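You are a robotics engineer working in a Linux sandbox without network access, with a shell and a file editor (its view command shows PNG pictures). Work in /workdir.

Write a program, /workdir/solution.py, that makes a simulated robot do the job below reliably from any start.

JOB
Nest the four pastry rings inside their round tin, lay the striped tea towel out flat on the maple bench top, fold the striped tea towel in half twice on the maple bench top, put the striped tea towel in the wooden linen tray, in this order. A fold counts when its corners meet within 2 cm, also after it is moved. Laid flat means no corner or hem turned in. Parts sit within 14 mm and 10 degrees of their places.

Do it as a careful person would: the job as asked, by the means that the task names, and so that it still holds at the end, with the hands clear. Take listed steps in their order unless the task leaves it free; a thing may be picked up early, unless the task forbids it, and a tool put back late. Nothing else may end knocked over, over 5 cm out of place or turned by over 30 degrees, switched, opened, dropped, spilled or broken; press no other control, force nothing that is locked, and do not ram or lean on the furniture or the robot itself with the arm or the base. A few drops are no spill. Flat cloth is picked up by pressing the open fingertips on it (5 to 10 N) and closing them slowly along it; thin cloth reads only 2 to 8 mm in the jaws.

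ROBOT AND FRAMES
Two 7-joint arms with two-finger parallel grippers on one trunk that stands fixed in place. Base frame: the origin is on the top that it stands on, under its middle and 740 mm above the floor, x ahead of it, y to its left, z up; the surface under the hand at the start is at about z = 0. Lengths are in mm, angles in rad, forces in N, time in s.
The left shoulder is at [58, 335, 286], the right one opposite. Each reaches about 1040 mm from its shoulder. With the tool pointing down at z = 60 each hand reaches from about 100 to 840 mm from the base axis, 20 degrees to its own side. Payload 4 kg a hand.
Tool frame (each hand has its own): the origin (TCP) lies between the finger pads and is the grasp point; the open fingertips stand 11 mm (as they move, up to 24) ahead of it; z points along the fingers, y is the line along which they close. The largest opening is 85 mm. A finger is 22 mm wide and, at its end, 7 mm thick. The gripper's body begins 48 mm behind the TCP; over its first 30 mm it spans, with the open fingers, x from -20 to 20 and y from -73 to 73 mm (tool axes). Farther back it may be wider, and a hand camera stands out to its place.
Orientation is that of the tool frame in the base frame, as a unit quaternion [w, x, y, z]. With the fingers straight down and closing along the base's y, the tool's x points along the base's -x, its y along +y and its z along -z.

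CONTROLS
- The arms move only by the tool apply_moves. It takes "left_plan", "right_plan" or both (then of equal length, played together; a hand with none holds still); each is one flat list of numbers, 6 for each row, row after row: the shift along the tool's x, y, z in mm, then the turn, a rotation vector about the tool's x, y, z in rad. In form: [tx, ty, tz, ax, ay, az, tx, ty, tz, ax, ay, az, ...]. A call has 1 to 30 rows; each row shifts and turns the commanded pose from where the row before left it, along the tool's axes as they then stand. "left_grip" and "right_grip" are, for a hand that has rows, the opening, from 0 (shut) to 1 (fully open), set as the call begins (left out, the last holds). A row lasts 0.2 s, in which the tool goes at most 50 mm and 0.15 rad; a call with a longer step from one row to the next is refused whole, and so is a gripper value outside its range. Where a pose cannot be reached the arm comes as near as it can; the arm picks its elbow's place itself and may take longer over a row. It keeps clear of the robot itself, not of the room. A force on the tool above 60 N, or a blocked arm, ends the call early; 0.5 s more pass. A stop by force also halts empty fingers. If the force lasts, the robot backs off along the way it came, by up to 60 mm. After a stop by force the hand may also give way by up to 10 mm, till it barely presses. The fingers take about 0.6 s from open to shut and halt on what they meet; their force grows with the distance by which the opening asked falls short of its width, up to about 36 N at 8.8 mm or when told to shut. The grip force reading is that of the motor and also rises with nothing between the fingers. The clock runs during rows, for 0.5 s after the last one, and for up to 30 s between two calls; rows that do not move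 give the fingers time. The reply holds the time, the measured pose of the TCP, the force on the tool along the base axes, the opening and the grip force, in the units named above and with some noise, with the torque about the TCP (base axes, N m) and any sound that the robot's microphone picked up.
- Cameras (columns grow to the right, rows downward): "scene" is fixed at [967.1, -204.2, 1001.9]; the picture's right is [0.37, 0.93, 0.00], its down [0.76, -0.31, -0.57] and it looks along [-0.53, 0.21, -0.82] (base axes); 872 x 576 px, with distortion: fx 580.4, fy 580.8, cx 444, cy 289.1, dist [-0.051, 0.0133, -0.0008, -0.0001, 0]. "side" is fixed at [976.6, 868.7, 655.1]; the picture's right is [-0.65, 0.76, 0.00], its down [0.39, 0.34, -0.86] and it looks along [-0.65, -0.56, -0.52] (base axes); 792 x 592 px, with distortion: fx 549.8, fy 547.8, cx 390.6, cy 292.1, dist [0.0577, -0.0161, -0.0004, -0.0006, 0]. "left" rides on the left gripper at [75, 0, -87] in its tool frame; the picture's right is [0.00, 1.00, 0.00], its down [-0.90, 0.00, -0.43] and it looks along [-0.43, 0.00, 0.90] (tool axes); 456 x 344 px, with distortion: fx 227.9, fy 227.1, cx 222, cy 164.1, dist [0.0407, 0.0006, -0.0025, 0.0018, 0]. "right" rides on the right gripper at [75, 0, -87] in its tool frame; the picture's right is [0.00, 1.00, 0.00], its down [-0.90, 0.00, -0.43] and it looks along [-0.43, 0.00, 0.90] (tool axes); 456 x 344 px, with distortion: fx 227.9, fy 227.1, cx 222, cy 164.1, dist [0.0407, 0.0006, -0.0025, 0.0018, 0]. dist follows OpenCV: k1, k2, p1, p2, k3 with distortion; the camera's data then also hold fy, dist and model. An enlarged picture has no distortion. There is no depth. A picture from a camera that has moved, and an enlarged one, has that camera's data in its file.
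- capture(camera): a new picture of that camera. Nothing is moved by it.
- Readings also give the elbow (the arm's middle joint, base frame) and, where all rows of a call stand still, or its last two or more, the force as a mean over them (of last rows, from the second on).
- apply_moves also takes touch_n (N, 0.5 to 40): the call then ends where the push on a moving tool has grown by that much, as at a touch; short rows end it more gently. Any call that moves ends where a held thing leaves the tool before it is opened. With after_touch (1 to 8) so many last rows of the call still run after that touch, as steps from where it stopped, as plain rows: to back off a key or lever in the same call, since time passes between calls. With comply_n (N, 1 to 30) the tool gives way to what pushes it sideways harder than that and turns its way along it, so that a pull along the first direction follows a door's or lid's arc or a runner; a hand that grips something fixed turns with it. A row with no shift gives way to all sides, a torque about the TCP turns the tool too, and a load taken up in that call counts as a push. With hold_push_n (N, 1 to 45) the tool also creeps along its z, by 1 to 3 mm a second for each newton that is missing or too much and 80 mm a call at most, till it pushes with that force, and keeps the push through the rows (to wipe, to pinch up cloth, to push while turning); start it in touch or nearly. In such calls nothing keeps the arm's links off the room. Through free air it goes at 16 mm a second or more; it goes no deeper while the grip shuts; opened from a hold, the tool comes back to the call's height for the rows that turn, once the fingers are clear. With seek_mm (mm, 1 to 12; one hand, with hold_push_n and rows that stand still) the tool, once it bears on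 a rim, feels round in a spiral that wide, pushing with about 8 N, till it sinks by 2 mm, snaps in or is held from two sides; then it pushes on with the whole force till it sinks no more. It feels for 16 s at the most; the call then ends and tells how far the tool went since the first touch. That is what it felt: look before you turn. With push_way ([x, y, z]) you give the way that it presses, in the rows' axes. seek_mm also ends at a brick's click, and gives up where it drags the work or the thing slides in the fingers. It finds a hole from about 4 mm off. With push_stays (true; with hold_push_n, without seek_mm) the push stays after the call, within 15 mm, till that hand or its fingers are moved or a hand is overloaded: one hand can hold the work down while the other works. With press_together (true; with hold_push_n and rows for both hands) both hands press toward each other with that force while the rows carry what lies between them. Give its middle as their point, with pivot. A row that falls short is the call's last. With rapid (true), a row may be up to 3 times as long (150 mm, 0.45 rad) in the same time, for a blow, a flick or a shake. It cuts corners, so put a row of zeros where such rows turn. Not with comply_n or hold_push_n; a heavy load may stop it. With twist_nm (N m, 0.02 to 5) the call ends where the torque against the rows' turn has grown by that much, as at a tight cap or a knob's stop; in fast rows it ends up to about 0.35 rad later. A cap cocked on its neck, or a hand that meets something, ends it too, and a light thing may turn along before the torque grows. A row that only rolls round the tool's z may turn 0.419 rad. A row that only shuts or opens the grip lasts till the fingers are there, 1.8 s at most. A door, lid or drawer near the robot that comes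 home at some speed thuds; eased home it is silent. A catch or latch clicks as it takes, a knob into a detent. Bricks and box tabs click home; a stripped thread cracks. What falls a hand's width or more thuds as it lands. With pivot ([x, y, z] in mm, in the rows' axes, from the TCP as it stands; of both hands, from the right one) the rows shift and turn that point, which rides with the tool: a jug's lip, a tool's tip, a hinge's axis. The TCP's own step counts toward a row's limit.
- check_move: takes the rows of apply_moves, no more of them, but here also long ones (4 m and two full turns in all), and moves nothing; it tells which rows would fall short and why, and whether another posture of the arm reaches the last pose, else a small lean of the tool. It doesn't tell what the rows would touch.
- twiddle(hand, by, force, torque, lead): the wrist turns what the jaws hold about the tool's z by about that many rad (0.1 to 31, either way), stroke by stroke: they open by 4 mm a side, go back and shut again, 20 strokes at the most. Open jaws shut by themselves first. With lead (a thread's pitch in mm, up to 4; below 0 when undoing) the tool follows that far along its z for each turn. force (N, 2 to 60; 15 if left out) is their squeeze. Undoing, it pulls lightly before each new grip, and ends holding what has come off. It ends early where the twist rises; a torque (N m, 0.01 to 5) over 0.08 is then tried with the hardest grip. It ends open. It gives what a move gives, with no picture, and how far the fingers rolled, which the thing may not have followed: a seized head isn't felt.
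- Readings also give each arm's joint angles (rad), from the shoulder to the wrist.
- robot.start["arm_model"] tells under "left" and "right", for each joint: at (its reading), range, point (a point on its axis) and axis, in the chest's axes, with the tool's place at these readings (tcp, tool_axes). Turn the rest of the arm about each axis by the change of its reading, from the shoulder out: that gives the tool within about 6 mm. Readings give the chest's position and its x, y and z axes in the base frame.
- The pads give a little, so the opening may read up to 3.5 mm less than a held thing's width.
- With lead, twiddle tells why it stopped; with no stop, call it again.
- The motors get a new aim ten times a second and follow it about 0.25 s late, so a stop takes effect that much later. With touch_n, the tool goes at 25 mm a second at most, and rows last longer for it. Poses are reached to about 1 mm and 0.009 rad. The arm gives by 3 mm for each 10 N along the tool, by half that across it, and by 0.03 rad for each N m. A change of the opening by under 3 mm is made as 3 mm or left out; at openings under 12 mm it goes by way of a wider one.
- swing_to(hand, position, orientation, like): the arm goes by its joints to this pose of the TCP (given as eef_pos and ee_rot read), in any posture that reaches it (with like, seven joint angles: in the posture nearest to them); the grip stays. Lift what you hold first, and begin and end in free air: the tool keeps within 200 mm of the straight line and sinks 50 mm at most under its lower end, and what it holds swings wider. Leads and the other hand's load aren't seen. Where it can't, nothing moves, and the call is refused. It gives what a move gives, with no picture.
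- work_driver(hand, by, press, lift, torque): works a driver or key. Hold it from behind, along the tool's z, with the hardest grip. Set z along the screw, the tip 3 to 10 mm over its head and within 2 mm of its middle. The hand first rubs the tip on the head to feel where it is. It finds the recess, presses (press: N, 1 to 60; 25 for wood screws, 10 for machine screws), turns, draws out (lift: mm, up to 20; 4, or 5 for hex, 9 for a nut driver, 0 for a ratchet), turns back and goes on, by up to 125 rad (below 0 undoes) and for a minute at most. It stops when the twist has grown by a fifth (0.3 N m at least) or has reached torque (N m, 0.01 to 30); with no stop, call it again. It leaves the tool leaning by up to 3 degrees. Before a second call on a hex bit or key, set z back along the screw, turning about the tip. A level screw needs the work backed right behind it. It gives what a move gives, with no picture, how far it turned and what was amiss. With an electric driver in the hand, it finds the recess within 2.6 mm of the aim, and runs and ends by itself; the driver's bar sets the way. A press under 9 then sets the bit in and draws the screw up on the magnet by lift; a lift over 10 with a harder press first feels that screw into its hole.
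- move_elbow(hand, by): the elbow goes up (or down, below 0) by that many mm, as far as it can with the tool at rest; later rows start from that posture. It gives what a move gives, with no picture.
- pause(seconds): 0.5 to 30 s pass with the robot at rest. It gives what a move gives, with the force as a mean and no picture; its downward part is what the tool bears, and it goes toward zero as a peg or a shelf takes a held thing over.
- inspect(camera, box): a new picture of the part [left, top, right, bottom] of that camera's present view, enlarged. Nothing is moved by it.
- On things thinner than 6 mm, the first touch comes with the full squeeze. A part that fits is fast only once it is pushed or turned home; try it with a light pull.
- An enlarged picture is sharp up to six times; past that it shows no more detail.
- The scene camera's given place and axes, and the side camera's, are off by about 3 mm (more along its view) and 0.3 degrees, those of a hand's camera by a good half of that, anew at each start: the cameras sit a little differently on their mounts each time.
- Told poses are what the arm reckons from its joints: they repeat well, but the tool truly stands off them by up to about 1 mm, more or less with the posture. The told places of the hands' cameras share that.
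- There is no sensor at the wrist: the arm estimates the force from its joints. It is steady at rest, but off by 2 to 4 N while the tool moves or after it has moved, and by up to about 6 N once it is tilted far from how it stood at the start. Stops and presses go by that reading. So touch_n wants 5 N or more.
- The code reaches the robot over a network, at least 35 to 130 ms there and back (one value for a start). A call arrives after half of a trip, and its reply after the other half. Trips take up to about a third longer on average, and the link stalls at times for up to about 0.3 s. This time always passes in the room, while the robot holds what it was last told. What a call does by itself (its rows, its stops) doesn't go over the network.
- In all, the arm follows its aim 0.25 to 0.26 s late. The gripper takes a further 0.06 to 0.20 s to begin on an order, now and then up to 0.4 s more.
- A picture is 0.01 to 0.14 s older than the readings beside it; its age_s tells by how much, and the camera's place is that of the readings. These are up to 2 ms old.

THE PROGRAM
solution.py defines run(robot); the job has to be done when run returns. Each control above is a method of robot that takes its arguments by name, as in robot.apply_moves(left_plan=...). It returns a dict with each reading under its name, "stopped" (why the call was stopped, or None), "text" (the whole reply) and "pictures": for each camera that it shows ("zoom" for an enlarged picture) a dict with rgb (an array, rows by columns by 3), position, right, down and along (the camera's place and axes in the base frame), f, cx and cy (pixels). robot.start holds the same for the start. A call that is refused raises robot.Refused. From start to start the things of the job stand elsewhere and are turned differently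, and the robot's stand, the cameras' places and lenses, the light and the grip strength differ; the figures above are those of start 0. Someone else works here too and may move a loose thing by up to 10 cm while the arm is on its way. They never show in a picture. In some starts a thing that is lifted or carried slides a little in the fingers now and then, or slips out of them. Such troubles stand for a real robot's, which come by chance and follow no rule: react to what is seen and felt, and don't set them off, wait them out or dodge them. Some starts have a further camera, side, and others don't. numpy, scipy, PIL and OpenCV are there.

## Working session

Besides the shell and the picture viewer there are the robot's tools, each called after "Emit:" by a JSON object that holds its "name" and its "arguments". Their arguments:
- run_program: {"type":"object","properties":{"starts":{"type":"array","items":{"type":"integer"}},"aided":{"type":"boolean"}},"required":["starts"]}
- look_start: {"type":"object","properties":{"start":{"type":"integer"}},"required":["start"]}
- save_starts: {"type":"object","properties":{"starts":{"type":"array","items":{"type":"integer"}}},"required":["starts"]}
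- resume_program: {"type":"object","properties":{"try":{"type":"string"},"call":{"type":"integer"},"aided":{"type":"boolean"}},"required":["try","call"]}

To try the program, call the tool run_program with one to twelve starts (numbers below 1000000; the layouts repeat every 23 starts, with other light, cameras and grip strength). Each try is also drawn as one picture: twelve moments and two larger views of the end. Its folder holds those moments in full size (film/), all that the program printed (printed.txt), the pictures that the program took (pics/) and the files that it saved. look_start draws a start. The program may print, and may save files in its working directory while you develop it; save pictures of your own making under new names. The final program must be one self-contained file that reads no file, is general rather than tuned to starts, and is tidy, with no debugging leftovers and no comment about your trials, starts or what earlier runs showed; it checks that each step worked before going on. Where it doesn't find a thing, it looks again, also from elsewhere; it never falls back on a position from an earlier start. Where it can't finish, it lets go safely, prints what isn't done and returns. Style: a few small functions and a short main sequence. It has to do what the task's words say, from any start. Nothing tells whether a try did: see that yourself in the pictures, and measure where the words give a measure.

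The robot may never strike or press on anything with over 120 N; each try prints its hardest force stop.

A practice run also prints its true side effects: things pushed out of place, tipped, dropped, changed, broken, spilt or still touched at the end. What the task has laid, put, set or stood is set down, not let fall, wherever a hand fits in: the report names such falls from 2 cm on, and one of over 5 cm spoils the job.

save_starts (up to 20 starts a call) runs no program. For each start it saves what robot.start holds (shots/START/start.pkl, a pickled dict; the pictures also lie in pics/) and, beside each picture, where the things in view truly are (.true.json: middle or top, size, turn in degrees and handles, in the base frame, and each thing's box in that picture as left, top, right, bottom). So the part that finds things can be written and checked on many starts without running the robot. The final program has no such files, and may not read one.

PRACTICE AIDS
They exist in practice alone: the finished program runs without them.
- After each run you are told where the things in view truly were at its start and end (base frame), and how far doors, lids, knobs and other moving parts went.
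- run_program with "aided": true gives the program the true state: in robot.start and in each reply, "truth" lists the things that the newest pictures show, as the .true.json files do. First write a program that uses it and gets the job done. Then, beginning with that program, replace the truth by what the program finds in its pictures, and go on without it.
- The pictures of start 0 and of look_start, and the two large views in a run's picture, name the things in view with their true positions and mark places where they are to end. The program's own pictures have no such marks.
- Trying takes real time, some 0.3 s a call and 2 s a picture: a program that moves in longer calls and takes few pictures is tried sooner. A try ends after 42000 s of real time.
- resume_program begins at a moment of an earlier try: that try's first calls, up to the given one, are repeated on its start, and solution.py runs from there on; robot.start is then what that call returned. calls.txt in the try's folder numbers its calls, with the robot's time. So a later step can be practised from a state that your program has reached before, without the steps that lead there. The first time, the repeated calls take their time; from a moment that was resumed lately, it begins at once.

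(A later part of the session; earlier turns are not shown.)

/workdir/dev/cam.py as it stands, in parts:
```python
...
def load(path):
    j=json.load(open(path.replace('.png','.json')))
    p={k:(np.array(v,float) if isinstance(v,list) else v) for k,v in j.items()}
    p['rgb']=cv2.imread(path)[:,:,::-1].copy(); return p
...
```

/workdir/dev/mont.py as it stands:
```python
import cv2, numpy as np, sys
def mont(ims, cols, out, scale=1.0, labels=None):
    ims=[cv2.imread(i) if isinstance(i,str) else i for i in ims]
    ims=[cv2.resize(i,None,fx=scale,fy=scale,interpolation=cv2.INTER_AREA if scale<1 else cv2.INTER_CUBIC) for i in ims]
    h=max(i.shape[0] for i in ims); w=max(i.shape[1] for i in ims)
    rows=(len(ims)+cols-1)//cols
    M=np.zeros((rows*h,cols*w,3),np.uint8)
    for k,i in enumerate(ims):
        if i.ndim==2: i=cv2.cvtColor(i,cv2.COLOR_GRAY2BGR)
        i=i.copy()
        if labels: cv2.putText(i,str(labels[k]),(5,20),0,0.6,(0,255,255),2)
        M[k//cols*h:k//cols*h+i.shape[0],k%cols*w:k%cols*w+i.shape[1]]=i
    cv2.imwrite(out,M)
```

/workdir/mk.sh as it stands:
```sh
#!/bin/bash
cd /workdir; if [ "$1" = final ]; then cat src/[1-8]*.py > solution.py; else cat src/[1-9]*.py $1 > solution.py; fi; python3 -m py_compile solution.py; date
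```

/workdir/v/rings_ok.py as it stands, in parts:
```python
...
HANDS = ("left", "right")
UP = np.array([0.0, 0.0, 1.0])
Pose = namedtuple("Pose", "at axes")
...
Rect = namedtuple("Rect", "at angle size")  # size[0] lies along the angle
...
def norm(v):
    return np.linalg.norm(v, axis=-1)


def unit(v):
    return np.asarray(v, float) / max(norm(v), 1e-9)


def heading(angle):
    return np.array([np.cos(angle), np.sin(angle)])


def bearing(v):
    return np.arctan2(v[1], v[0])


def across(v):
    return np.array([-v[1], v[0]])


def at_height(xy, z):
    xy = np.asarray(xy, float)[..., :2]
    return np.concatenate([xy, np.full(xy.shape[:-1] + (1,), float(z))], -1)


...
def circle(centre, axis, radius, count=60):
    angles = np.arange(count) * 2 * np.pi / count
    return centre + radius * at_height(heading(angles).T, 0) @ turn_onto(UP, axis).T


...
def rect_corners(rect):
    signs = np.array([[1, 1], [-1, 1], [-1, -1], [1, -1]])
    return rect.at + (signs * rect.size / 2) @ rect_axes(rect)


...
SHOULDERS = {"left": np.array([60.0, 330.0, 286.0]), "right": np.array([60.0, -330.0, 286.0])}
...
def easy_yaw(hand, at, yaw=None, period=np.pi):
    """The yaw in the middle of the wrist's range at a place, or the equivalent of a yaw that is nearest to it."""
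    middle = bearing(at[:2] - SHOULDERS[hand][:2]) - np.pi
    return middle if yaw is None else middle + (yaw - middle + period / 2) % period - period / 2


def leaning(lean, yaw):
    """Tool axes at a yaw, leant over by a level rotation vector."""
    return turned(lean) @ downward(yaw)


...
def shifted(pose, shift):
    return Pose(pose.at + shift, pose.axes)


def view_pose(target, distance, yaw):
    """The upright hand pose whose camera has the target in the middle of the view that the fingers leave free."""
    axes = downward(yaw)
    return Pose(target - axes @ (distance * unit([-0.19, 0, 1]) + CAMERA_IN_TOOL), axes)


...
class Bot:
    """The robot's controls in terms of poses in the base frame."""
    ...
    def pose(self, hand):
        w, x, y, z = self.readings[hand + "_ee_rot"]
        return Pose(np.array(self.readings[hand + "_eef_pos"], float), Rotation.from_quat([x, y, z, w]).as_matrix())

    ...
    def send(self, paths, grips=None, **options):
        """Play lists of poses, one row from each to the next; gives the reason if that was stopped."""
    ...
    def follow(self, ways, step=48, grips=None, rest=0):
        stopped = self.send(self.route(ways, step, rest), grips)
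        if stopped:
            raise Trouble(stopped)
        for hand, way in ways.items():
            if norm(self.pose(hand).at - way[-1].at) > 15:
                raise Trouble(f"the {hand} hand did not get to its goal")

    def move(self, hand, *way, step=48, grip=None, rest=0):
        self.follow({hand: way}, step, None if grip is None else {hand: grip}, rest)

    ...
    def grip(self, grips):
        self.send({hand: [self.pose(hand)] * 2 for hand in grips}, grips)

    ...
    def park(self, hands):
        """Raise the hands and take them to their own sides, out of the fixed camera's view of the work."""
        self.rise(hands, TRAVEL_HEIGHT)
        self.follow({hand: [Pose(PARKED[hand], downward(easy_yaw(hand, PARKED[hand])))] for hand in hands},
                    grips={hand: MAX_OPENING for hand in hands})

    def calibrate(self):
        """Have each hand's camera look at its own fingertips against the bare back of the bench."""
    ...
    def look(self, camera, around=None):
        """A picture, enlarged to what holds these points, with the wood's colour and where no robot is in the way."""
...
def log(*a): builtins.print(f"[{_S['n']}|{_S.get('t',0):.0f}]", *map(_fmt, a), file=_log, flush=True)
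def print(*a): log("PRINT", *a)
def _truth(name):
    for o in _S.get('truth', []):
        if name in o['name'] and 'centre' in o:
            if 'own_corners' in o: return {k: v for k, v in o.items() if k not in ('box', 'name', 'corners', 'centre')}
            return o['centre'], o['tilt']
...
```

```bash
cd /workdir; cat src/40_rings.py
```

```text
# ---------------------------------------------------------------- the rings

RingScene = namedtuple("RingScene", "tin rings towel board")

RING_ZONE = Rect(np.array([400.0, 410.0]), 0, (400, 600))
RING_VIEWS = [((420, 480), -np.pi), ((400, 280), -np.pi), ((380, 420), -np.pi / 2)]
RING_GRIP_DEPTH = 12
LEVEL = 0.14  # a round thing that seems to lean less than this stands level


def ring_pictures(bot):
    """Pictures of the rings' side of the bench, each from somewhere else."""
    outline = at_height(rect_outline(RING_ZONE), 20)
    bot.park(["left"])
    yield bot.look("scene", outline)
    for middle, yaw in RING_VIEWS:
        bot.move("left", view_pose(at_height(middle, 20), 450, yaw))
        yield bot.look("left", outline)


def survey_rings(bot, wanted):
    """Rough places of the tin and the rings, from further views while one that is wanted is missing."""
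    tin, board, rings, towel = None, None, {}, np.zeros((0, 2))
    for picture in ring_pictures(bot):
        plan = Plan([picture], *rect_corners(RING_ZONE)[[2, 0]], 20, 1.5)
        tin = find_tin(plan) if tin is None else tin
        board = board or find_board([picture])
        cloth = towel_mask(plan, tin)
        towel = np.concatenate([towel, plan.points[::3, ::3][cloth[::3, ::3]]])
        seen = {colour: find_ring(plan, colour, cloth) for colour in RINGS}
        rings = {**{colour: at for colour, at in seen.items() if at is not None}, **rings}
        if tin is not None and board and wanted in rings:
            return RingScene(tin, rings, towel, board)
    raise Trouble(f"the tin, the board or the {wanted} ring is nowhere to be seen")


def aligned(scene, tin):
    """The survey, shifted so that its tin lies where a close look has found it."""
    shift = tin.at[:2] - scene.tin
    if norm(shift) > 35:
        raise Trouble("the tin is not where it was")
    return RingScene(scene.tin + shift, {colour: at + shift for colour, at in scene.rings.items()},
                     scene.towel + shift, scene.board._replace(at=scene.board.at + shift))


def obstacles(scene, without):
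    """Points on all that a hand must keep clear of."""
    points = [at_height(scene.towel, z) for z in (5, 20)]
    things = {"tin": (scene.tin, TIN_DIAMETER, (24,)), **{c: (at, RINGS[c], (24, 38)) for c, at in scene.rings.items()}}
    for name, (at, diameter, heights) in things.items():
        if name != without:
            points += [circle(at_height(at, z), UP, diameter / 2, 36) for z in heights]
    return np.concatenate(points)


def top_grasp(top, axis, diameter, yaw, depth=RING_GRIP_DEPTH):
    """The pose that takes a round thing across its upper end."""
    return Pose(top + axis * (tip_length(diameter) - depth), turn_onto(UP, axis) @ downward(yaw))


def best_yaw(top, axis, diameter, avoid):
    """The yaw that leaves the open fingers most room."""
    middle, opening = easy_yaw("left", top), min(diameter + 18, MAX_OPENING)
    return max(middle + np.linspace(-np.pi / 2, np.pi / 2, 25), key=lambda yaw: min(
        clearance(top_grasp(top, axis, diameter, yaw), opening, avoid), 25) - abs(yaw - middle))


def two_views(bot, at, yaw, opening, finder):
    """Close pictures of a thing, from straight above and from where the hand stands over it, and its rough place."""
    axes, pictures = downward(yaw), []
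    for back, z, radius in ((55, TRAVEL_HEIGHT + 40, 75), (0, TRAVEL_HEIGHT, 55)):
        bot.move("left", Pose(at_height(at, z) - back * axes[:, 0], axes), grip=opening, rest=1)
        pictures.append(bot.look("left", ball(at_height(at, 22), radius)))
        at = finder(Plan(pictures, at - 70, at + 70, 22, 1.0))
        if at is None:
            raise Trouble("a thing is not where it was")
    return pictures, at


def measure_tin(bot, at):
    """The tin, and how many rings, from the smallest on, stand in it."""
    pictures, at = two_views(bot, at, easy_yaw("left", at), MAX_OPENING, find_tin)
    heights = (BOARD_HEIGHT + TIN_HEIGHT, TIN_HEIGHT)
    for tin in filter(None, (fit_level_tin(pictures[0], at_height(at, z)) for z in heights)):
        nested = len(list(takewhile(lambda colour: ring_in_tin(pictures, tin, colour), RINGS)))
        if nested:
            return tin, nested
    tin = fit_tin(pictures, Round(at_height(at, 22), UP))
    if tin is None:
        raise Trouble("the tin's rim is not clearly seen")
    if tilt(tin.axis) < LEVEL:
        tin = Round(at_height(tin.at, min(heights, key=lambda z: abs(z - tin.at[2]))), UP)
    return tin, 0


def measure_ring(bot, scene, colour):
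    """A ring, and the scene with the towel as it is seen from straight above that ring."""
    at = scene.rings[colour]
    yaw = best_yaw(at_height(at, 34), UP, RINGS[colour], obstacles(scene, colour))
    pictures, at = two_views(bot, at, yaw, RINGS[colour] + 18, lambda plan: find_ring(plan, colour, towel_mask(plan)))
    ring = fit_ring(pictures, colour, ring_guesses(at))
    if ring is None:
        raise Trouble(f"the {colour} ring is not clearly seen")
    if tilt(ring.axis) < LEVEL:
        ring = Round(ring_top(ring) - UP * RING_HEIGHT / 2, UP)
    plan = Plan(pictures[:1], at - 80, at + 80, 22, 3.0)
    cloth = towel_mask(plan, scene.tin) & (norm(plan.points - ring.at[:2]) > RINGS[colour] / 2 + 2)
    return ring, scene._replace(towel=plan.points[cloth])


def take(bot, grasp, diameter, lift):
    """Close the left hand on a round thing and lift it; the last stretch in is felt."""
    inward = grasp.axes[:, 2]
    bot.move("left", Pose(at_height(grasp.at - 45 * inward, TRAVEL_HEIGHT), grasp.axes), shifted(grasp, -45 * inward),
             shifted(grasp, -20 * inward), grip=min(diameter + 18, MAX_OPENING))
    if bot.feel("left", grasp.at - bot.pose("left").at, 5) and norm(bot.pose("left").at - grasp.at) > 4:
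        raise Trouble("the fingers met something on the way in")
    bot.grip({"left": diameter - 7})
    bot.move("left", shifted(bot.pose("left"), lift * UP), step=25)
    if not diameter - 5.5 < bot.opening("left") < diameter + 1.5:
        raise Trouble("the fingers did not get hold")


def set_down(bot, drop, diameter):
    """Lower what the left hand holds by about this much, until it stands, and draw the hand away."""
    goal = bot.pose("left").at[2] - drop
    touched = drop > 5 and bot.feel("left", (3 - drop) * UP, 4)
    if touched and bot.pose("left").at[2] > goal + 7:
        bot.move("left", shifted(bot.pose("left"), 12 * UP))
        return False
    if not touched:
        bot.feel("left", (goal - 4 - bot.pose("left").at[2]) * UP, 1.2)
    bot.grip({"left": diameter + 10})
    pose = bot.pose("left")
    bot.move("left", shifted(pose, -25 * pose.axes[:, 2]), shifted(pose, -25 * pose.axes[:, 2] + 40 * UP), step=30)
    return True


def level_tin(bot, scene, tin):
    """Set a tin that hangs off the board's edge a little further onto the board."""
    avoid = obstacles(scene, "tin")
    yaw = best_yaw(tin.at, tin.axis, TIN_DIAMETER, np.concatenate([avoid, board_points(scene.board)]))
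    grasp = top_grasp(tin.at, tin.axis, TIN_DIAMETER, yaw, 8)
    spots = np.concatenate([circle(at_height(tin.at, BOARD_HEIGHT + TIN_HEIGHT), UP, r, 24) for r in (24, 30, 36)])
    spot = max(spots, key=lambda spot: min(
        -outside_by(scene.board, spot), 4 * (norm(avoid[:, :2] - spot[:2]).min() - TIN_DIAMETER / 2),
        4 * clearance(top_grasp(spot, UP, TIN_DIAMETER, yaw, 8), MAX_OPENING, avoid)))
    take(bot, grasp, TIN_DIAMETER, 16)
    bot.move("left", shifted(top_grasp(spot, UP, TIN_DIAMETER, yaw, 8), 10 * UP), step=20)
    if not set_down(bot, 10, TIN_DIAMETER):
        raise Trouble("the tin met something on its way down")


def board_points(board):
    grid = np.array(list(product(*(np.linspace(-side / 2, side / 2, side // 8) for side in board.size))))
    return at_height(board.at + grid @ rect_axes(board), BOARD_HEIGHT)


def slanted_grasp(middle, diameter, yaw, pitch):
    axes = downward(yaw, pitch)
    return Pose(middle - axes[:, 2] * (tip_length(diameter) - 3), axes)


def first_reachable(bot, poses, purpose):
    for pose in poses[:25]:
        rows = as_rows([bot.pose("left")] + between("left", bot.pose("left"), pose, 6))
        if "short" not in bot.robot.check_move(left_plan=rows)["text"]:
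            return pose
    raise Trouble("there is no room to " + purpose)


def free_spots(scene, colour, near):
    """Where the middle of a ring would be on level spots with room around them, the nearest first."""
    radius, others = RINGS[colour] / 2, obstacles(scene, colour)[:, :2]
    spots = sorted((near[:2] + offset for offset in product(range(-160, 161, 20), repeat=2)),
                   key=lambda spot: norm(spot - near[:2]))
    return [at_height(spot, RING_HEIGHT / 2 + BOARD_HEIGHT * (outside_by(scene.board, spot) < 0)) for spot in spots
            if abs(outside_by(scene.board, spot)) > radius + 15 and norm(others - spot).min() > radius + 25
            and 310 < spot[0] < 520 and spot[1] < scene.board.at[1] + 130]


def stand_up(bot, scene, colour, ring):
    """Take a ring that lies on its side across its middle, turn it a quarter turn and stand it on a free spot."""
    diameter, pitch, others = RINGS[colour], 0.6, obstacles(scene, colour)
    avoid = np.concatenate([others, board_points(scene.board)])
    grasps = [slanted_grasp(ring.at, diameter, bearing(side * ring.axis), -pitch) for side in (1, -1)]
    grasp = first_reachable(bot, sorted(grasps, key=lambda pose: -clearance(pose, diameter + 18, avoid)),
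                            f"take the {colour} ring")
    places = [slanted_grasp(spot, diameter, easy_yaw("left", spot) + turn, np.pi / 2 - pitch)
              for spot in free_spots(scene, colour, ring.at)[:12:2] for turn in (0, -0.7, 0.7, -1.4, 1.4)]
    place = first_reachable(bot, [pose for pose in places if clearance(pose, diameter + 10, avoid) > 5
                                  and clearance(pose, diameter + 10, others) > 15], f"stand the {colour} ring up")
    take(bot, grasp, diameter, 44)
    bot.move("left", shifted(place, 42 * UP), shifted(place, 10 * UP), step=30)
    if not set_down(bot, 10, diameter):
        raise Trouble(f"the {colour} ring met something on its way down")


def tin_from_above(bot, tin, colour):
    """With the left camera over the tin: the tin, and what this ring has to go around, as they are now."""
    picture, place = bot.look("left", ball(tin.at, 50)), list(RINGS).index(colour)
    tin = fit_level_tin(picture, tin.at)
    inner = ring_in_tin([picture], tin, list(RINGS)[place - 1]) if tin and place else tin
    if inner is None:
        raise Trouble("the tin is not where it was")
    return tin, inner


def lower_into_tin(bot, colour, in_hand, tin):
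    """Lower the held ring around the smaller ones, draw them with it to the tin's middle and set it down."""
    axes, gap, overlap = downward(easy_yaw("left", tin.at)), 8, 10
    hover = tin.at + (TIN_FLOOR - TIN_HEIGHT + 1.5 * RING_HEIGHT + gap) * UP
    beside = hover - 66 * axes[:, 0]
    bot.move("left", Pose(beside - axes @ in_hand, axes), rest=1)
    tin, inner = tin_from_above(bot, tin, colour)
    held = Round(bot.pose("left").at + axes @ in_hand, UP)
    slid = slid_down(bot.look("left", ball(held.at, RINGS[colour] / 2 + 22)), colour, held)
    above = Pose(at_height(inner.at, hover[2] + slid) - axes @ in_hand, axes)
    bot.move("left", Pose(beside + slid * UP - axes @ in_hand, axes), above, step=30, rest=1)
    bot.move("left", above)
    if not bot.feel("left", -(gap + overlap) * UP, 3):
        bot.move("left", shifted(above, at_height(tin.at - inner.at, -gap - overlap)), step=3)
        if set_down(bot, RING_HEIGHT - overlap, RINGS[colour]):
            return True
    bot.move("left", Pose(at_height(bot.pose("left").at, above.at[2]), axes), step=15)
    return False


def nest_ring(bot, scene, colour, ring, tin):
    """Carry a standing ring to the tin, low, and put it in; if it does not go in, take it to a free spot."""
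    yaw = best_yaw(ring_top(ring), ring.axis, RINGS[colour], obstacles(scene, colour))
    grasp = top_grasp(ring_top(ring), ring.axis, RINGS[colour], yaw)
    in_hand, carry = (ring.at - grasp.at) @ grasp.axes, BOARD_HEIGHT + 1.5 * RING_HEIGHT + 10
    take(bot, grasp, RINGS[colour], carry - ring.at[2])
    try:
        if not any(lower_into_tin(bot, colour, in_hand, tin) for _ in range(2)):
            raise Trouble(f"the {colour} ring does not go down into the tin")
    except Trouble:
        for spot in free_spots(scene, colour, ring.at)[:bot.holds("left")]:
            bot.move("left", Pose(at_height(spot, carry + in_hand[2]), downward(easy_yaw("left", spot))))
        raise


def next_ring_step(bot, count):
    """Level the tin, stand the next ring up or nest it, whichever is due; gives how many rings should be nested."""
    colour = list(RINGS)[min(count, len(RINGS) - 1)]
    scene = survey_rings(bot, colour)
    tin, nested = measure_tin(bot, scene.tin)
    if nested == len(RINGS):
        return None
    if nested != count:
        return nested
    scene = aligned(scene, tin)
    if tilt(tin.axis) > LEVEL:
        level_tin(bot, scene, tin)
        return count
    ring, scene = measure_ring(bot, scene, colour)
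    if tilt(ring.axis) > 0.8:
        stand_up(bot, scene, colour, ring)
        return count
    nest_ring(bot, scene, colour, ring, tin)
    return count + 1


def nest_rings(bot):
    count = 0
    for _ in range(16):
        try:
            count = next_ring_step(bot, count)
        except Trouble as trouble:
            print("Trying again:", trouble)
            let_go(bot)
        if count is None:
            return
    raise Trouble("the rings would not all go into the tin")
```

```bash
cd /workdir; cat dev/off.py dev/lay.py; ls dev runs; cat dev/e3.py; sed -n 1,80p dev/lib.py
```

```text
import glob,pickle,sys
exec(''.join(open(f).read() for f in sorted(glob.glob('/workdir/src/[1-8]*.py'))))
from mont import mont
def prep(p,wood=None):
    if wood is None:
        g=np.array([(x,y,0) for x in range(270,560,10) for y in range(-400,600,10)],float)
        u=project(p,g).astype(int); u=u[(u[:,0]>=0)&(u[:,0]<456)&(u[:,1]>=0)&(u[:,1]<190)]
        wood=np.median(p['rgb'][u[:,1],u[:,0]],0).astype(np.float32)
    p['wood']=wood; p['clear']=np.ones(p['rgb'].shape[:2],np.float32)
    if 'dist' in p and p['rgb'].shape[1]==456: p['clear'][192:]=0
    return p
def L(run,n):
    p=pickle.load(open(f'/workdir/runs/{run}/p{n:03d}.pkl','rb')); p['clear']=p['clear'].astype(np.float32); return p
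def bgr(p): return p['rgb'][...,::-1].copy()
def dots(im,p,pts,c=(0,255,255),r=1):
    for u in project(p,pts).reshape(-1,2): cv2.circle(im,tuple(np.round(u).astype(int)),r,c,-1)
    return im
import json,numpy as np,cv2
def things(i):
    out={}
    for j in (i,i+23):
      for c in ('scene','side','left','right'):
        try: t=json.load(open(f'/workdir/shots/{j}/pics/000_{c}.true.json'))['things']
        except Exception: continue
        for o in t:
            k=o['name']
            if 'tray' in k and 'linen' in k and 'top' in o:
                out['tray']=(o['top'][:2],[260,320],o['yaw'])
            elif 'drying' in k: out['board']=(o['centre'][:2],o['size'][:2],o['yaw'])
            elif 'bench' in k: out['bench']=(o['top'][:2],o['size'],o['yaw'])
            elif 'round tin' in k: out['tin']=o['centre'][:2]
            elif 'tea towel' in k: out['towel']=o['centre'][:2]
    return out
def rect(c,s,y):
    a=np.radians(y); u=np.array([np.cos(a),np.sin(a)]); v=np.array([-u[1],u[0]])
    return np.array([np.array(c)+u*s[0]/2*i+v*s[1]/2*j for i,j in((1,1),(1,-1),(-1,-1),(-1,1))])
if __name__=='__main__':
  from mont import mont
  ims=[]
  for i in range(23):
    o=things(i)
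    M=np.zeros((700,1500),np.uint8)
    px=lambda P:np.round(np.stack([P[...,1]+700,P[...,0]+50],-1)).astype(np.int32)
    M[:627]=1
    for k in('tray','board'): cv2.fillPoly(M,[px(rect(*o[k]))],0)
    tr=rect(*o['tray']); bo=rect(*o['board'])
    M[:,:int(700+o['tray'][0][1])]=0; M[:,int(700+o['board'][0][1]):]=0
    for c,r in((o['tin'],36),((60,330),48),((60,-330),48),((0,0),55)): cv2.circle(M,tuple(px(np.array(c,float))),r,0,-1)
    D=cv2.distanceTransform(M,cv2.DIST_L2,5); D[:70]=0
    res=[]
    for th in range(0,180,5):
        R=rect((0,0),(300,450),th); E=np.concatenate([np.linspace(R[k],R[(k+1)%4],25) for k in range(4)])
        cs=np.array([(x,y) for x in range(240,440,5) for y in range(-100,350,5)],float)
        P=px(cs[:,None]+E); cl=D[np.clip(P[...,1],0,699),np.clip(P[...,0],0,1499)].min(1)
        k=cl.argmax(); res.append((round(float(cl[k])),th,cs[k].astype(int).tolist()))
    print(i,'gap',int(tr[:,1].max()),int(bo[:,1].min()),int(bo[:,1].min()-tr[:,1].max()),'B',max(res[:3]+res[-2:]),'A',max(res[16:21]),'best',max(res))
dev:
cam.py
e1.py
e2.py
e3.py
e4.py
lay.py
lib.py
mont.py
off.py
s1.py
s2.py
s3.py
s4.py
s5.py
s6.py
s7.py
s8.py
s9.py
t1.py
x_collect.py

runs:
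003_start0
004_start8
005_start8
006_start11
006_start15
006_start21
006_start3
006_start7
006_start9
007_start0
007_start1
007_start11
007_start14
007_start15
007_start16
007_start18
007_start2
007_start22
007_start3
007_start5
007_start7
008_start0
008_start14
008_start15
008_start7
009_start0
009_start14
009_start15
009_start7
010_start0
010_start11
010_start13
010_start14
010_start16
010_start17
010_start18
010_start2
010_start22
010_start5
010_start6
010_start7
011_start14
011_start15
011_start16
011_start5
011_start6
011_start7
012_start14
012_start15
012_start2
012_start5
012_start6
012_start7
def run(robot):
    t00=time.time()
    b=Bot(robot)
    c=np.array(truth(robot.start,'towel')['own_corners'])
    cen=np.array(truth(robot.start,'towel')['centre'])
    d=cen-c[3]; d[2]=0; d/=np.linalg.norm(d)
    p=c[3]+d*22
    yaw=np.arctan2(d[1],d[0])+np.pi-np.pi/2
    b.move(right=([300,-300,300],None),left=([p[0],p[1]+150,150],down(yaw)),left_grip=0.45)
    b.move(left=([p[0],p[1],60],down(yaw)))
    b.move(left=([p[0],p[1],24],None))
    qpinch(b,['left'])
    b.move(left=([p[0],p[1],100],None))
    y=cen[1]
    R=Rot.from_euler('y',-0.7).as_matrix()@down(yaw)
    b.move(left=([430,y,600],R),right=([430,y-330,330],Rot.from_euler('x',1.1).as_matrix()@down(-np.pi/2)),still=3)
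    corners(b); robot.capture(camera='side'); robot.capture(camera='right')
    corners(b)
    print('real',time.time()-t00, t00%10000)
import builtins
_log=open('log.txt','w')
def print(*a): builtins.print(*a,file=_log,flush=True)
import time, numpy as np, cv2
from scipy.spatial.transform import Rotation as Rot
DOWN = np.diag([-1., 1., -1.])
def quat2R(q): return Rot.from_quat([q[1],q[2],q[3],q[0]]).as_matrix()
def down(yaw=0., pitch=0.):
    return Rot.from_euler('z',yaw).as_matrix() @ DOWN @ Rot.from_euler('y',pitch).as_matrix()
class Bot:
    def __init__(s, robot):
        s.r=robot; s.last=robot.start
        s.cmd={h:(np.array(s.last[h+'_eef_pos'],float),quat2R(s.last[h+'_ee_rot'])) for h in ('left','right')}
    def sync(s,h): s.cmd[h]=(np.array(s.last[h+'_eef_pos'],float),quat2R(s.last[h+'_ee_rot']))
    def move(s, left=None, right=None, step=45., turn=.14, still=0, **kw):
        T={h:t for h,t in (('left',left),('right',right)) if t is not None}
        T={h:(np.array(t[0],float), s.cmd[h][1] if t[1] is None else t[1]) for h,t in T.items()}
        n=1
        for h,(p,R) in T.items():
            p0,R0=s.cmd[h]
            n=max(n,int(np.ceil(np.linalg.norm(p-p0)/step)),int(np.ceil(Rot.from_matrix(R0.T@R).magnitude()/turn)))
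        plans={}
        for h,(p,R) in T.items():
            p0,R0=s.cmd[h]; rv=Rot.from_matrix(R0.T@R).as_rotvec()/n; rows=[]; Rk=R0
            for k in range(n):
                rows.append(list(Rk.T@((p-p0)/n))+list(rv)); Rk=Rk@Rot.from_rotvec(rv).as_matrix()
            rows+= [[0.]*6]*still
            plans[h]=rows
        for a in range(0,n+still,30):
            t0=time.time()
            s.last=s.r.apply_moves(**{h+'_plan':[float(v) for r in rows[a:a+30] for v in r] for h,rows in plans.items()},**kw)
            print('move',{h:(np.round(s.last[h+'_eef_pos']).tolist(),s.last[h+'_ft_force'],s.last[h+'_grip_width']) for h in T},'stop',s.last['stopped'],'t',s.last['t'],'real %.1f'%(time.time()-t0),list(s.last.get('pictures',{})))
            if s.last['stopped']: break
        for h in T:
            if s.last['stopped'] or 'hold_push_n' in kw: s.sync(h)
            else:
                s.cmd[h]=T[h]
                if np.linalg.norm(T[h][0]-s.last[h+'_eef_pos'])>6: print('  SHORT',h,T[h][0],[l for l in s.last['text'].split('\n') if not l.startswith(('left_','right_','chest','t:'))])
        return s.last
    def grip(s,**g):
        kw={}
        for h,v in g.items(): kw[h+'_plan']=[0.]*6; kw[h+'_grip']=v
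        s.last=s.r.apply_moves(**kw); print('grip',{h:(s.last[h+'_grip_width'],s.last[h+'_grasp_force'],s.last[h+'_ft_force']) for h in g}); return s.last
def truth(rep,name):
    return [o for o in rep['truth'] if name in o['name'] and 'centre' in o][0]
def corners(b):
    r=b.r.capture(camera='scene'); t=truth(r,'towel'); print('CORNERS',t['own_corners'],t.get('lies_open'),t.get('top_z'),{k:v for k,v in t.items() if k not in('own_corners','corners','box','name','lies_open','top_z')}); return np.array(t['own_corners'])
def pinch(b,hs,force=7):
    cur={h:b.cmd[h] for h in hs}
    b.move(**cur,still=4,hold_push_n=force)
    b.move(**{h:b.cmd[h] for h in hs},still=6,hold_push_n=force,**{h+'_grip':0. for h in hs})
def qpinch(b,hs,force=7):
    b.move(**{h:b.cmd[h] for h in hs},still=3,hold_push_n=force)
    for h in hs: b.sync(h)
    for g in (0.3,0.16,0): b.grip(**{h:g for h in hs})
```

View /workdir/start0/pics/000_scene.png

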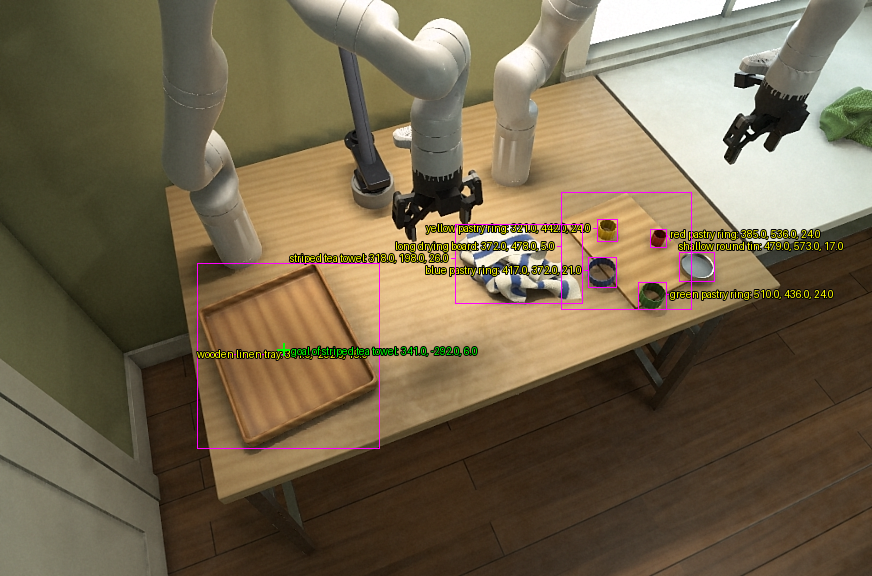

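```bash
cd /workdir; ls runs/006_start3 runs/006_start3/pics runs/006_start3/film; cat runs/006_start3/log.txt | cut -c1-400; ls runs/005_start8/pics; cat dev/mont.py; cat shots/3/pics/000_scene.true.json | python3 -c "
import json,sys
for o in json.load(sys.stdin)['things']: print(o)"
```

```text
runs/006_start3:
calls.txt
film
film.png
pics
printed.txt
solution.py

runs/006_start3/film:
00_0s.png
01_6s.png
02_6s.png
03_16s.png
04_16s.png
05_23s.png
06_23s.png
07_23s.png
08_23s.png
09_24s.png
10_24s.png
11_24s.png

runs/006_start3/pics:
000_left.json
000_left.png
000_right.json
000_right.png
000_scene.json
000_scene.png
000_side.json
000_side.png
013_scene.json
013_scene.png
014_side.json
014_side.png
015_right.json
015_right.png
016_scene.json
016_scene.png
000_left.json
000_left.png
000_right.json
000_right.png
000_scene.json
000_scene.png
000_side.json
000_side.png
005_zoom.json
005_zoom.png
009_zoom.json
009_zoom.png
011_scene.json
011_scene.png
013_scene.json
013_scene.png
014_side.json
014_side.png
import cv2, numpy as np, sys
def mont(ims, cols, out, scale=1.0, labels=None):
    ims=[cv2.imread(i) if isinstance(i,str) else i for i in ims]
    ims=[cv2.resize(i,None,fx=scale,fy=scale,interpolation=cv2.INTER_AREA if scale<1 else cv2.INTER_CUBIC) for i in ims]
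    h=max(i.shape[0] for i in ims); w=max(i.shape[1] for i in ims)
    rows=(len(ims)+cols-1)//cols
    M=np.zeros((rows*h,cols*w,3),np.uint8)
    for k,i in enumerate(ims):
        if i.ndim==2: i=cv2.cvtColor(i,cv2.COLOR_GRAY2BGR)
        i=i.copy()
        if labels: cv2.putText(i,str(labels[k]),(5,20),0,0.6,(0,255,255),2)
        M[k//cols*h:k//cols*h+i.shape[0],k%cols*w:k%cols*w+i.shape[1]]=i
    cv2.imwrite(out,M)
{'name': 'shallow round tin', 'centre': [533.0, 329.0, 17.0], 'size': [72.0, 72.0, 14.0], 'yaw': 106.0, 'tilt': 0, 'foot_top_z': [10.0, 24.0], 'box': [532, 429, 574, 469]}
{'name': 'red pastry ring', 'centre': [485.0, 396.0, 24.0], 'size': [30.0, 30.0, 28.0], 'yaw': -169.0, 'tilt': 0, 'foot_top_z': [10.0, 38.0], 'box': [586, 422, 606, 446]}
{'name': 'yellow pastry ring', 'centre': [331.0, 336.0, 24.0], 'size': [40.0, 40.0, 28.0], 'yaw': -83.0, 'tilt': 0, 'foot_top_z': [10.0, 38.0], 'box': [563, 349, 585, 374]}
{'name': 'green pastry ring', 'centre': [509.0, 477.0, 24.0], 'size': [50.0, 50.0, 28.0], 'yaw': 119.0, 'tilt': 0, 'foot_top_z': [10.0, 38.0], 'box': [625, 440, 659, 474]}
{'name': 'blue pastry ring', 'centre': [433.0, 296.0, 22.0], 'size': [60.0, 60.0, 28.0], 'yaw': -126.0, 'tilt': 18, 'foot_top_z': [-4.0, 49.0], 'box': [527, 381, 562, 416]}
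{'name': 'striped tea towel', 'centre': [380.0, 98.0, 22.0], 'corners': [[497.0, 196.0, 1.0], [499.0, 230.0, 2.0], [271.0, 58.0, 3.0], [318.0, 9.0, 7.0]], 'top_z': 58.0, 'own_corners': [[372.0, 127.0, 1.0], [280.0, 16.0, 1.0], [387.0, 29.0, 32.0], [499.0, 230.0, 2.0]], 'lies_open': 0.21, 'box': [411, 312, 509, 424]}
{'name': 'maple bench top', 'top': [182.0, 30.0, 0.0], 'size': [1190.0, 790.0], 'yaw': 90.0}
{'name': 'wooden linen tray', 'top': [332.0, -360.0, 6.0], 'size': [244.0, 304.0], 'yaw': 77.0}
{'name': 'long drying board', 'centre': [419.0, 397.0, 5.0], 'size': [190.0, 270.0, 10.0], 'yaw': 97.0, 'tilt': 0, 'foot_top_z': [0.0, 10.0], 'box': [544, 348, 658, 485]}cat: runs/006_start3/log.txt: No such file or directory
```

View /workdir/runs/006_start3/film.png

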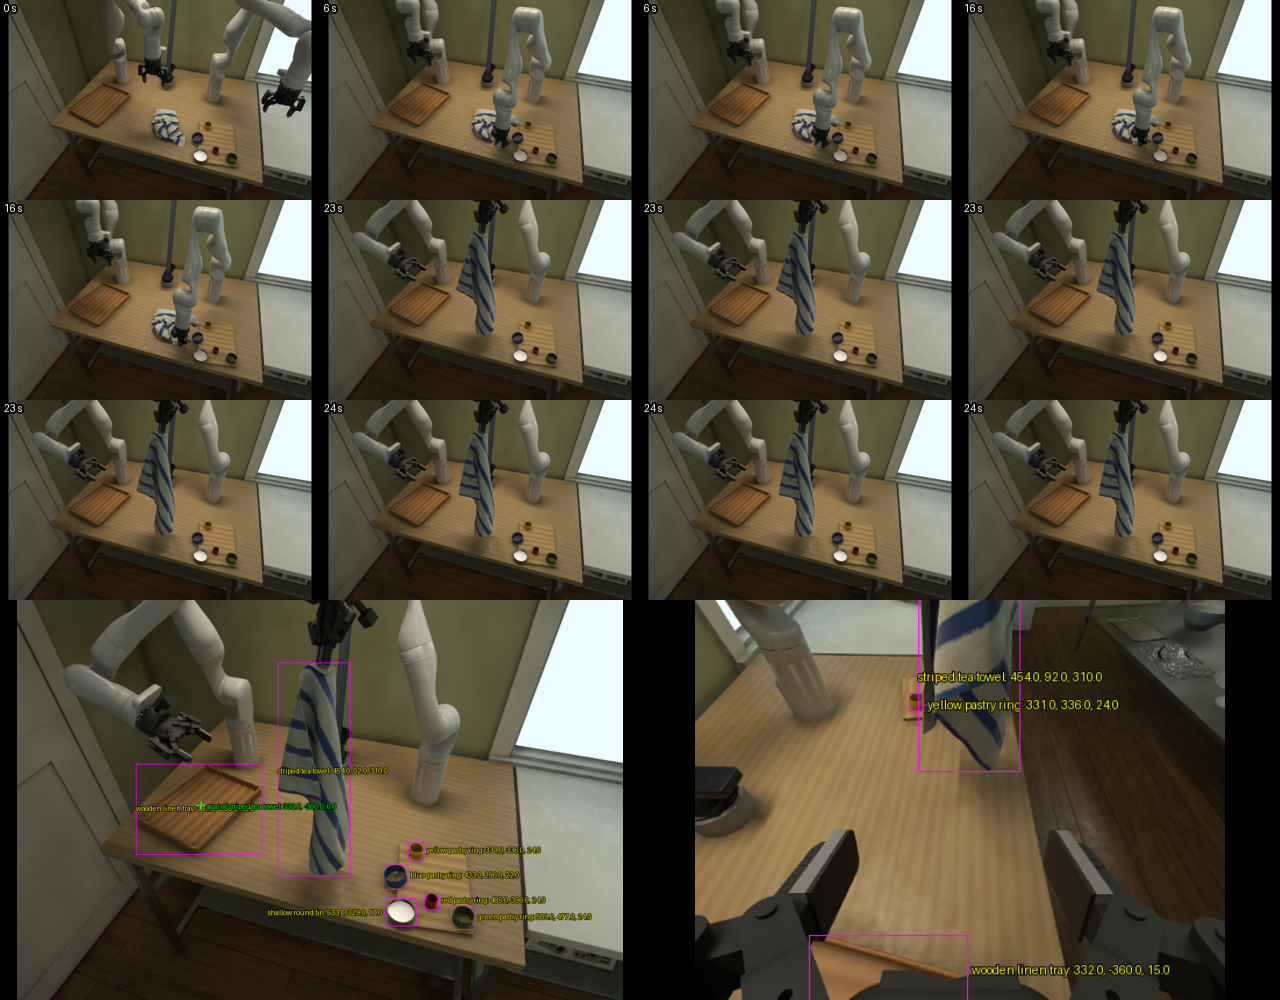

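```bash
cd /workdir; python3 -c "
import sys; sys.path.insert(0,'dev')
from mont import mont
mont(['runs/005_start8/pics/005_zoom.png','runs/005_start8/pics/009_zoom.png'],2,'v/a.png',0.8)"
```

```text
(no output)
```

View /workdir/v/a.png

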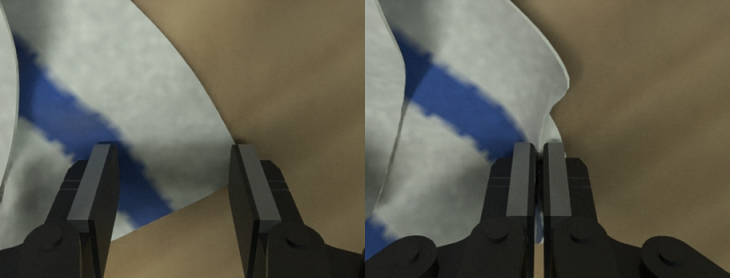

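```bash
cd /workdir; cat > dev/p1.py <<'EOF'

SIDE = {"left": 1, "right": -1}
PINCH_OPENING, INSET, LOW = 38, 22, 25
def T(bot, note=''):
    p = bot.look("scene", at_height(rect_corners(Rect(np.array([390., 80]), 0, (420, 760))), 0))
    t = _truth('tea towel'); log('TRUTH', note, str(t)); return np.array(t['own_corners'])
def true_gap(bot):
    tr = [o for o in bot.robot.start['truth'] if 'linen tray' in o['name'] and 'top' in o][0]
    bo = [o for o in bot.robot.start['truth'] if 'drying' in o['name']][0]
    tray = Rect(np.array(tr['top'][:2]), np.radians(tr['yaw']), (260, 320)); board = Rect(np.array(bo['centre'][:2]), np.radians(bo['yaw']), (190, 270))
    return tray, board, (rect_corners(tray)[:, 1].max() + rect_corners(board)[:, 1].min()) / 2
def hold_pose(hand, at, inward, z):
    yaw = easy_yaw(hand, np.asarray(at, float), bearing(inward) - SIDE[hand] * np.pi / 2, 2 * np.pi)
    out = np.asarray(at, float)[:2] - SHOULDERS[hand][:2]
    lean = -np.clip((235 - norm(out)) / 300, 0, 1) + np.clip((z - 440) / 200, 0, 0.7)
    return Pose(at_height(at, z), leaning(-lean * at_height(across(unit(out)), 0), yaw))
def pinch(bot, spots, z=LOW):
    bot.follow({h: [hold_pose(h, *s, 90), hold_pose(h, *s, z)] for h, s in spots.items()}, grips={h: PINCH_OPENING for h in spots})
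    bot.send({h: [bot.pose(h)] * 5 for h in spots}, hold_push_n=7)
    bot.send({h: [bot.pose(h)] * 7 for h in spots}, {h: 0 for h in spots}, hold_push_n=7)
    bot.follow({h: [shifted(bot.pose(h), 25 * UP)] for h in spots})
def release(bot, hands, push=0):
    if push:
        bot.send({h: [bot.pose(h)] * 3 for h in hands}, hold_push_n=push)
        bot.send({h: [bot.pose(h)] * 6 for h in hands}, {h: PINCH_OPENING for h in hands}, hold_push_n=push)
    else: bot.grip({h: PINCH_OPENING for h in hands})
    bot.follow({h: [shifted(bot.pose(h), 30 * UP), shifted(bot.pose(h), 90 * UP)] for h in hands}, step=30)
def overhead(bot, hand, at, dist, r):
    at = at_height(at, 0)
    bot.move(hand, view_pose(at, dist, -np.pi), rest=1)
    return bot.look(hand, circle(at, UP, r, 12))
def both(bot, keys, half, y, step=48, rest=0):
    bot.follow({h: [hold_pose(h, (x, y + SIDE[h] * half), (dx, -SIDE[h]), z) for x, z, dx in keys] for h in HANDS}, step, rest=rest)
def bis(c, i):
    return unit(unit((c[(i + 1) % 4] - c[i])[:2]) + unit((c[i - 1] - c[i])[:2]))
def _run(robot):
    bot = Bot(robot); bot.calibrate(); bot.park(HANDS)
    tray, board, y = true_gap(bot); log('gap', y)
    c = T(bot, 'heap'); cen = np.array([o for o in _S['truth'] if 'tea towel' in o['name'] and 'centre' in o][0]['centre'])
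    overhead(bot, 'left', cen, 400, 220); overhead(bot, 'left', c[3], 240, 100)
    d = unit((cen - c[3])[:2])
    pinch(bot, {'left': (c[3, :2] + INSET * d, d)})
    D = (0, -1)
    bot.move('left', hold_pose('left', (430, y + 50), D, 350), hold_pose('left', (430, y - 130), D, 575), rest=3)
    T(bot, 'hang')
    bot.move('left', hold_pose('left', (430, y + 30), D, 420), hold_pose('left', (430, y + 230), D, 240), rest=1)
    c = T(bot, 'tail')
    overhead(bot, 'right', c[1], 260, 110)
    d = unit((np.array([430, y + 230]) - c[1, :2]))
    pinch(bot, {'right': (c[1, :2] + INSET * d, d)})
    both(bot, [(480, 330, 0)], 240, y - 20, rest=3)
    T(bot, 'diag')
    both(bot, [(520, 290, 0), (400, 160, 0), (290, 70, 0)], 240, y - 20, rest=1)
    T(bot, 'apexes')
    bot.move('right', hold_pose('right', (290, y - 200), (0, 1), 30)); release(bot, ['right'])
    c = T(bot, 'released')
    overhead(bot, 'right', c[2], 260, 110)
    d = heading(np.radians(169))
    pinch(bot, {'right': (c[2, :2] + INSET * d, d)})
    both(bot, [(400, 200, 0), (400, 370, 0)], 205, y, rest=3)
    T(bot, 'edge')
    both(bot, [(250, 350, -1), (400, 150, -1), (520, 45, -1), (560, LOW + 2, -1)], 205, y, step=35)
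    release(bot, HANDS); bot.park(HANDS)
    c = T(bot, 'laid1')
    overhead(bot, 'left', c.mean(0), 480, 300); bot.park(['left'])
    near = np.argsort(c[:, 0])[:2]; l, r = near[np.argsort(-c[near, 1])]
    pinch(bot, {h: (c[i, :2] + INSET * bis(c, i), bis(c, i)) for h, i in (('left', l), ('right', r))})
    both(bot, [(380, 200, 1), (560, 370, 1)], 207, y, rest=2)
    both(bot, [(630, 330, 1), (600, 200, 1), (450, 60, 1), (275, LOW + 2, 1)], 207, y, step=35)
    release(bot, HANDS, push=4); bot.park(HANDS)
    c = T(bot, 'laid2')
    overhead(bot, 'left', c.mean(0), 480, 300)
EOF
./mk.sh dev/p1.py
```

```text
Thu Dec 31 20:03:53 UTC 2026
```

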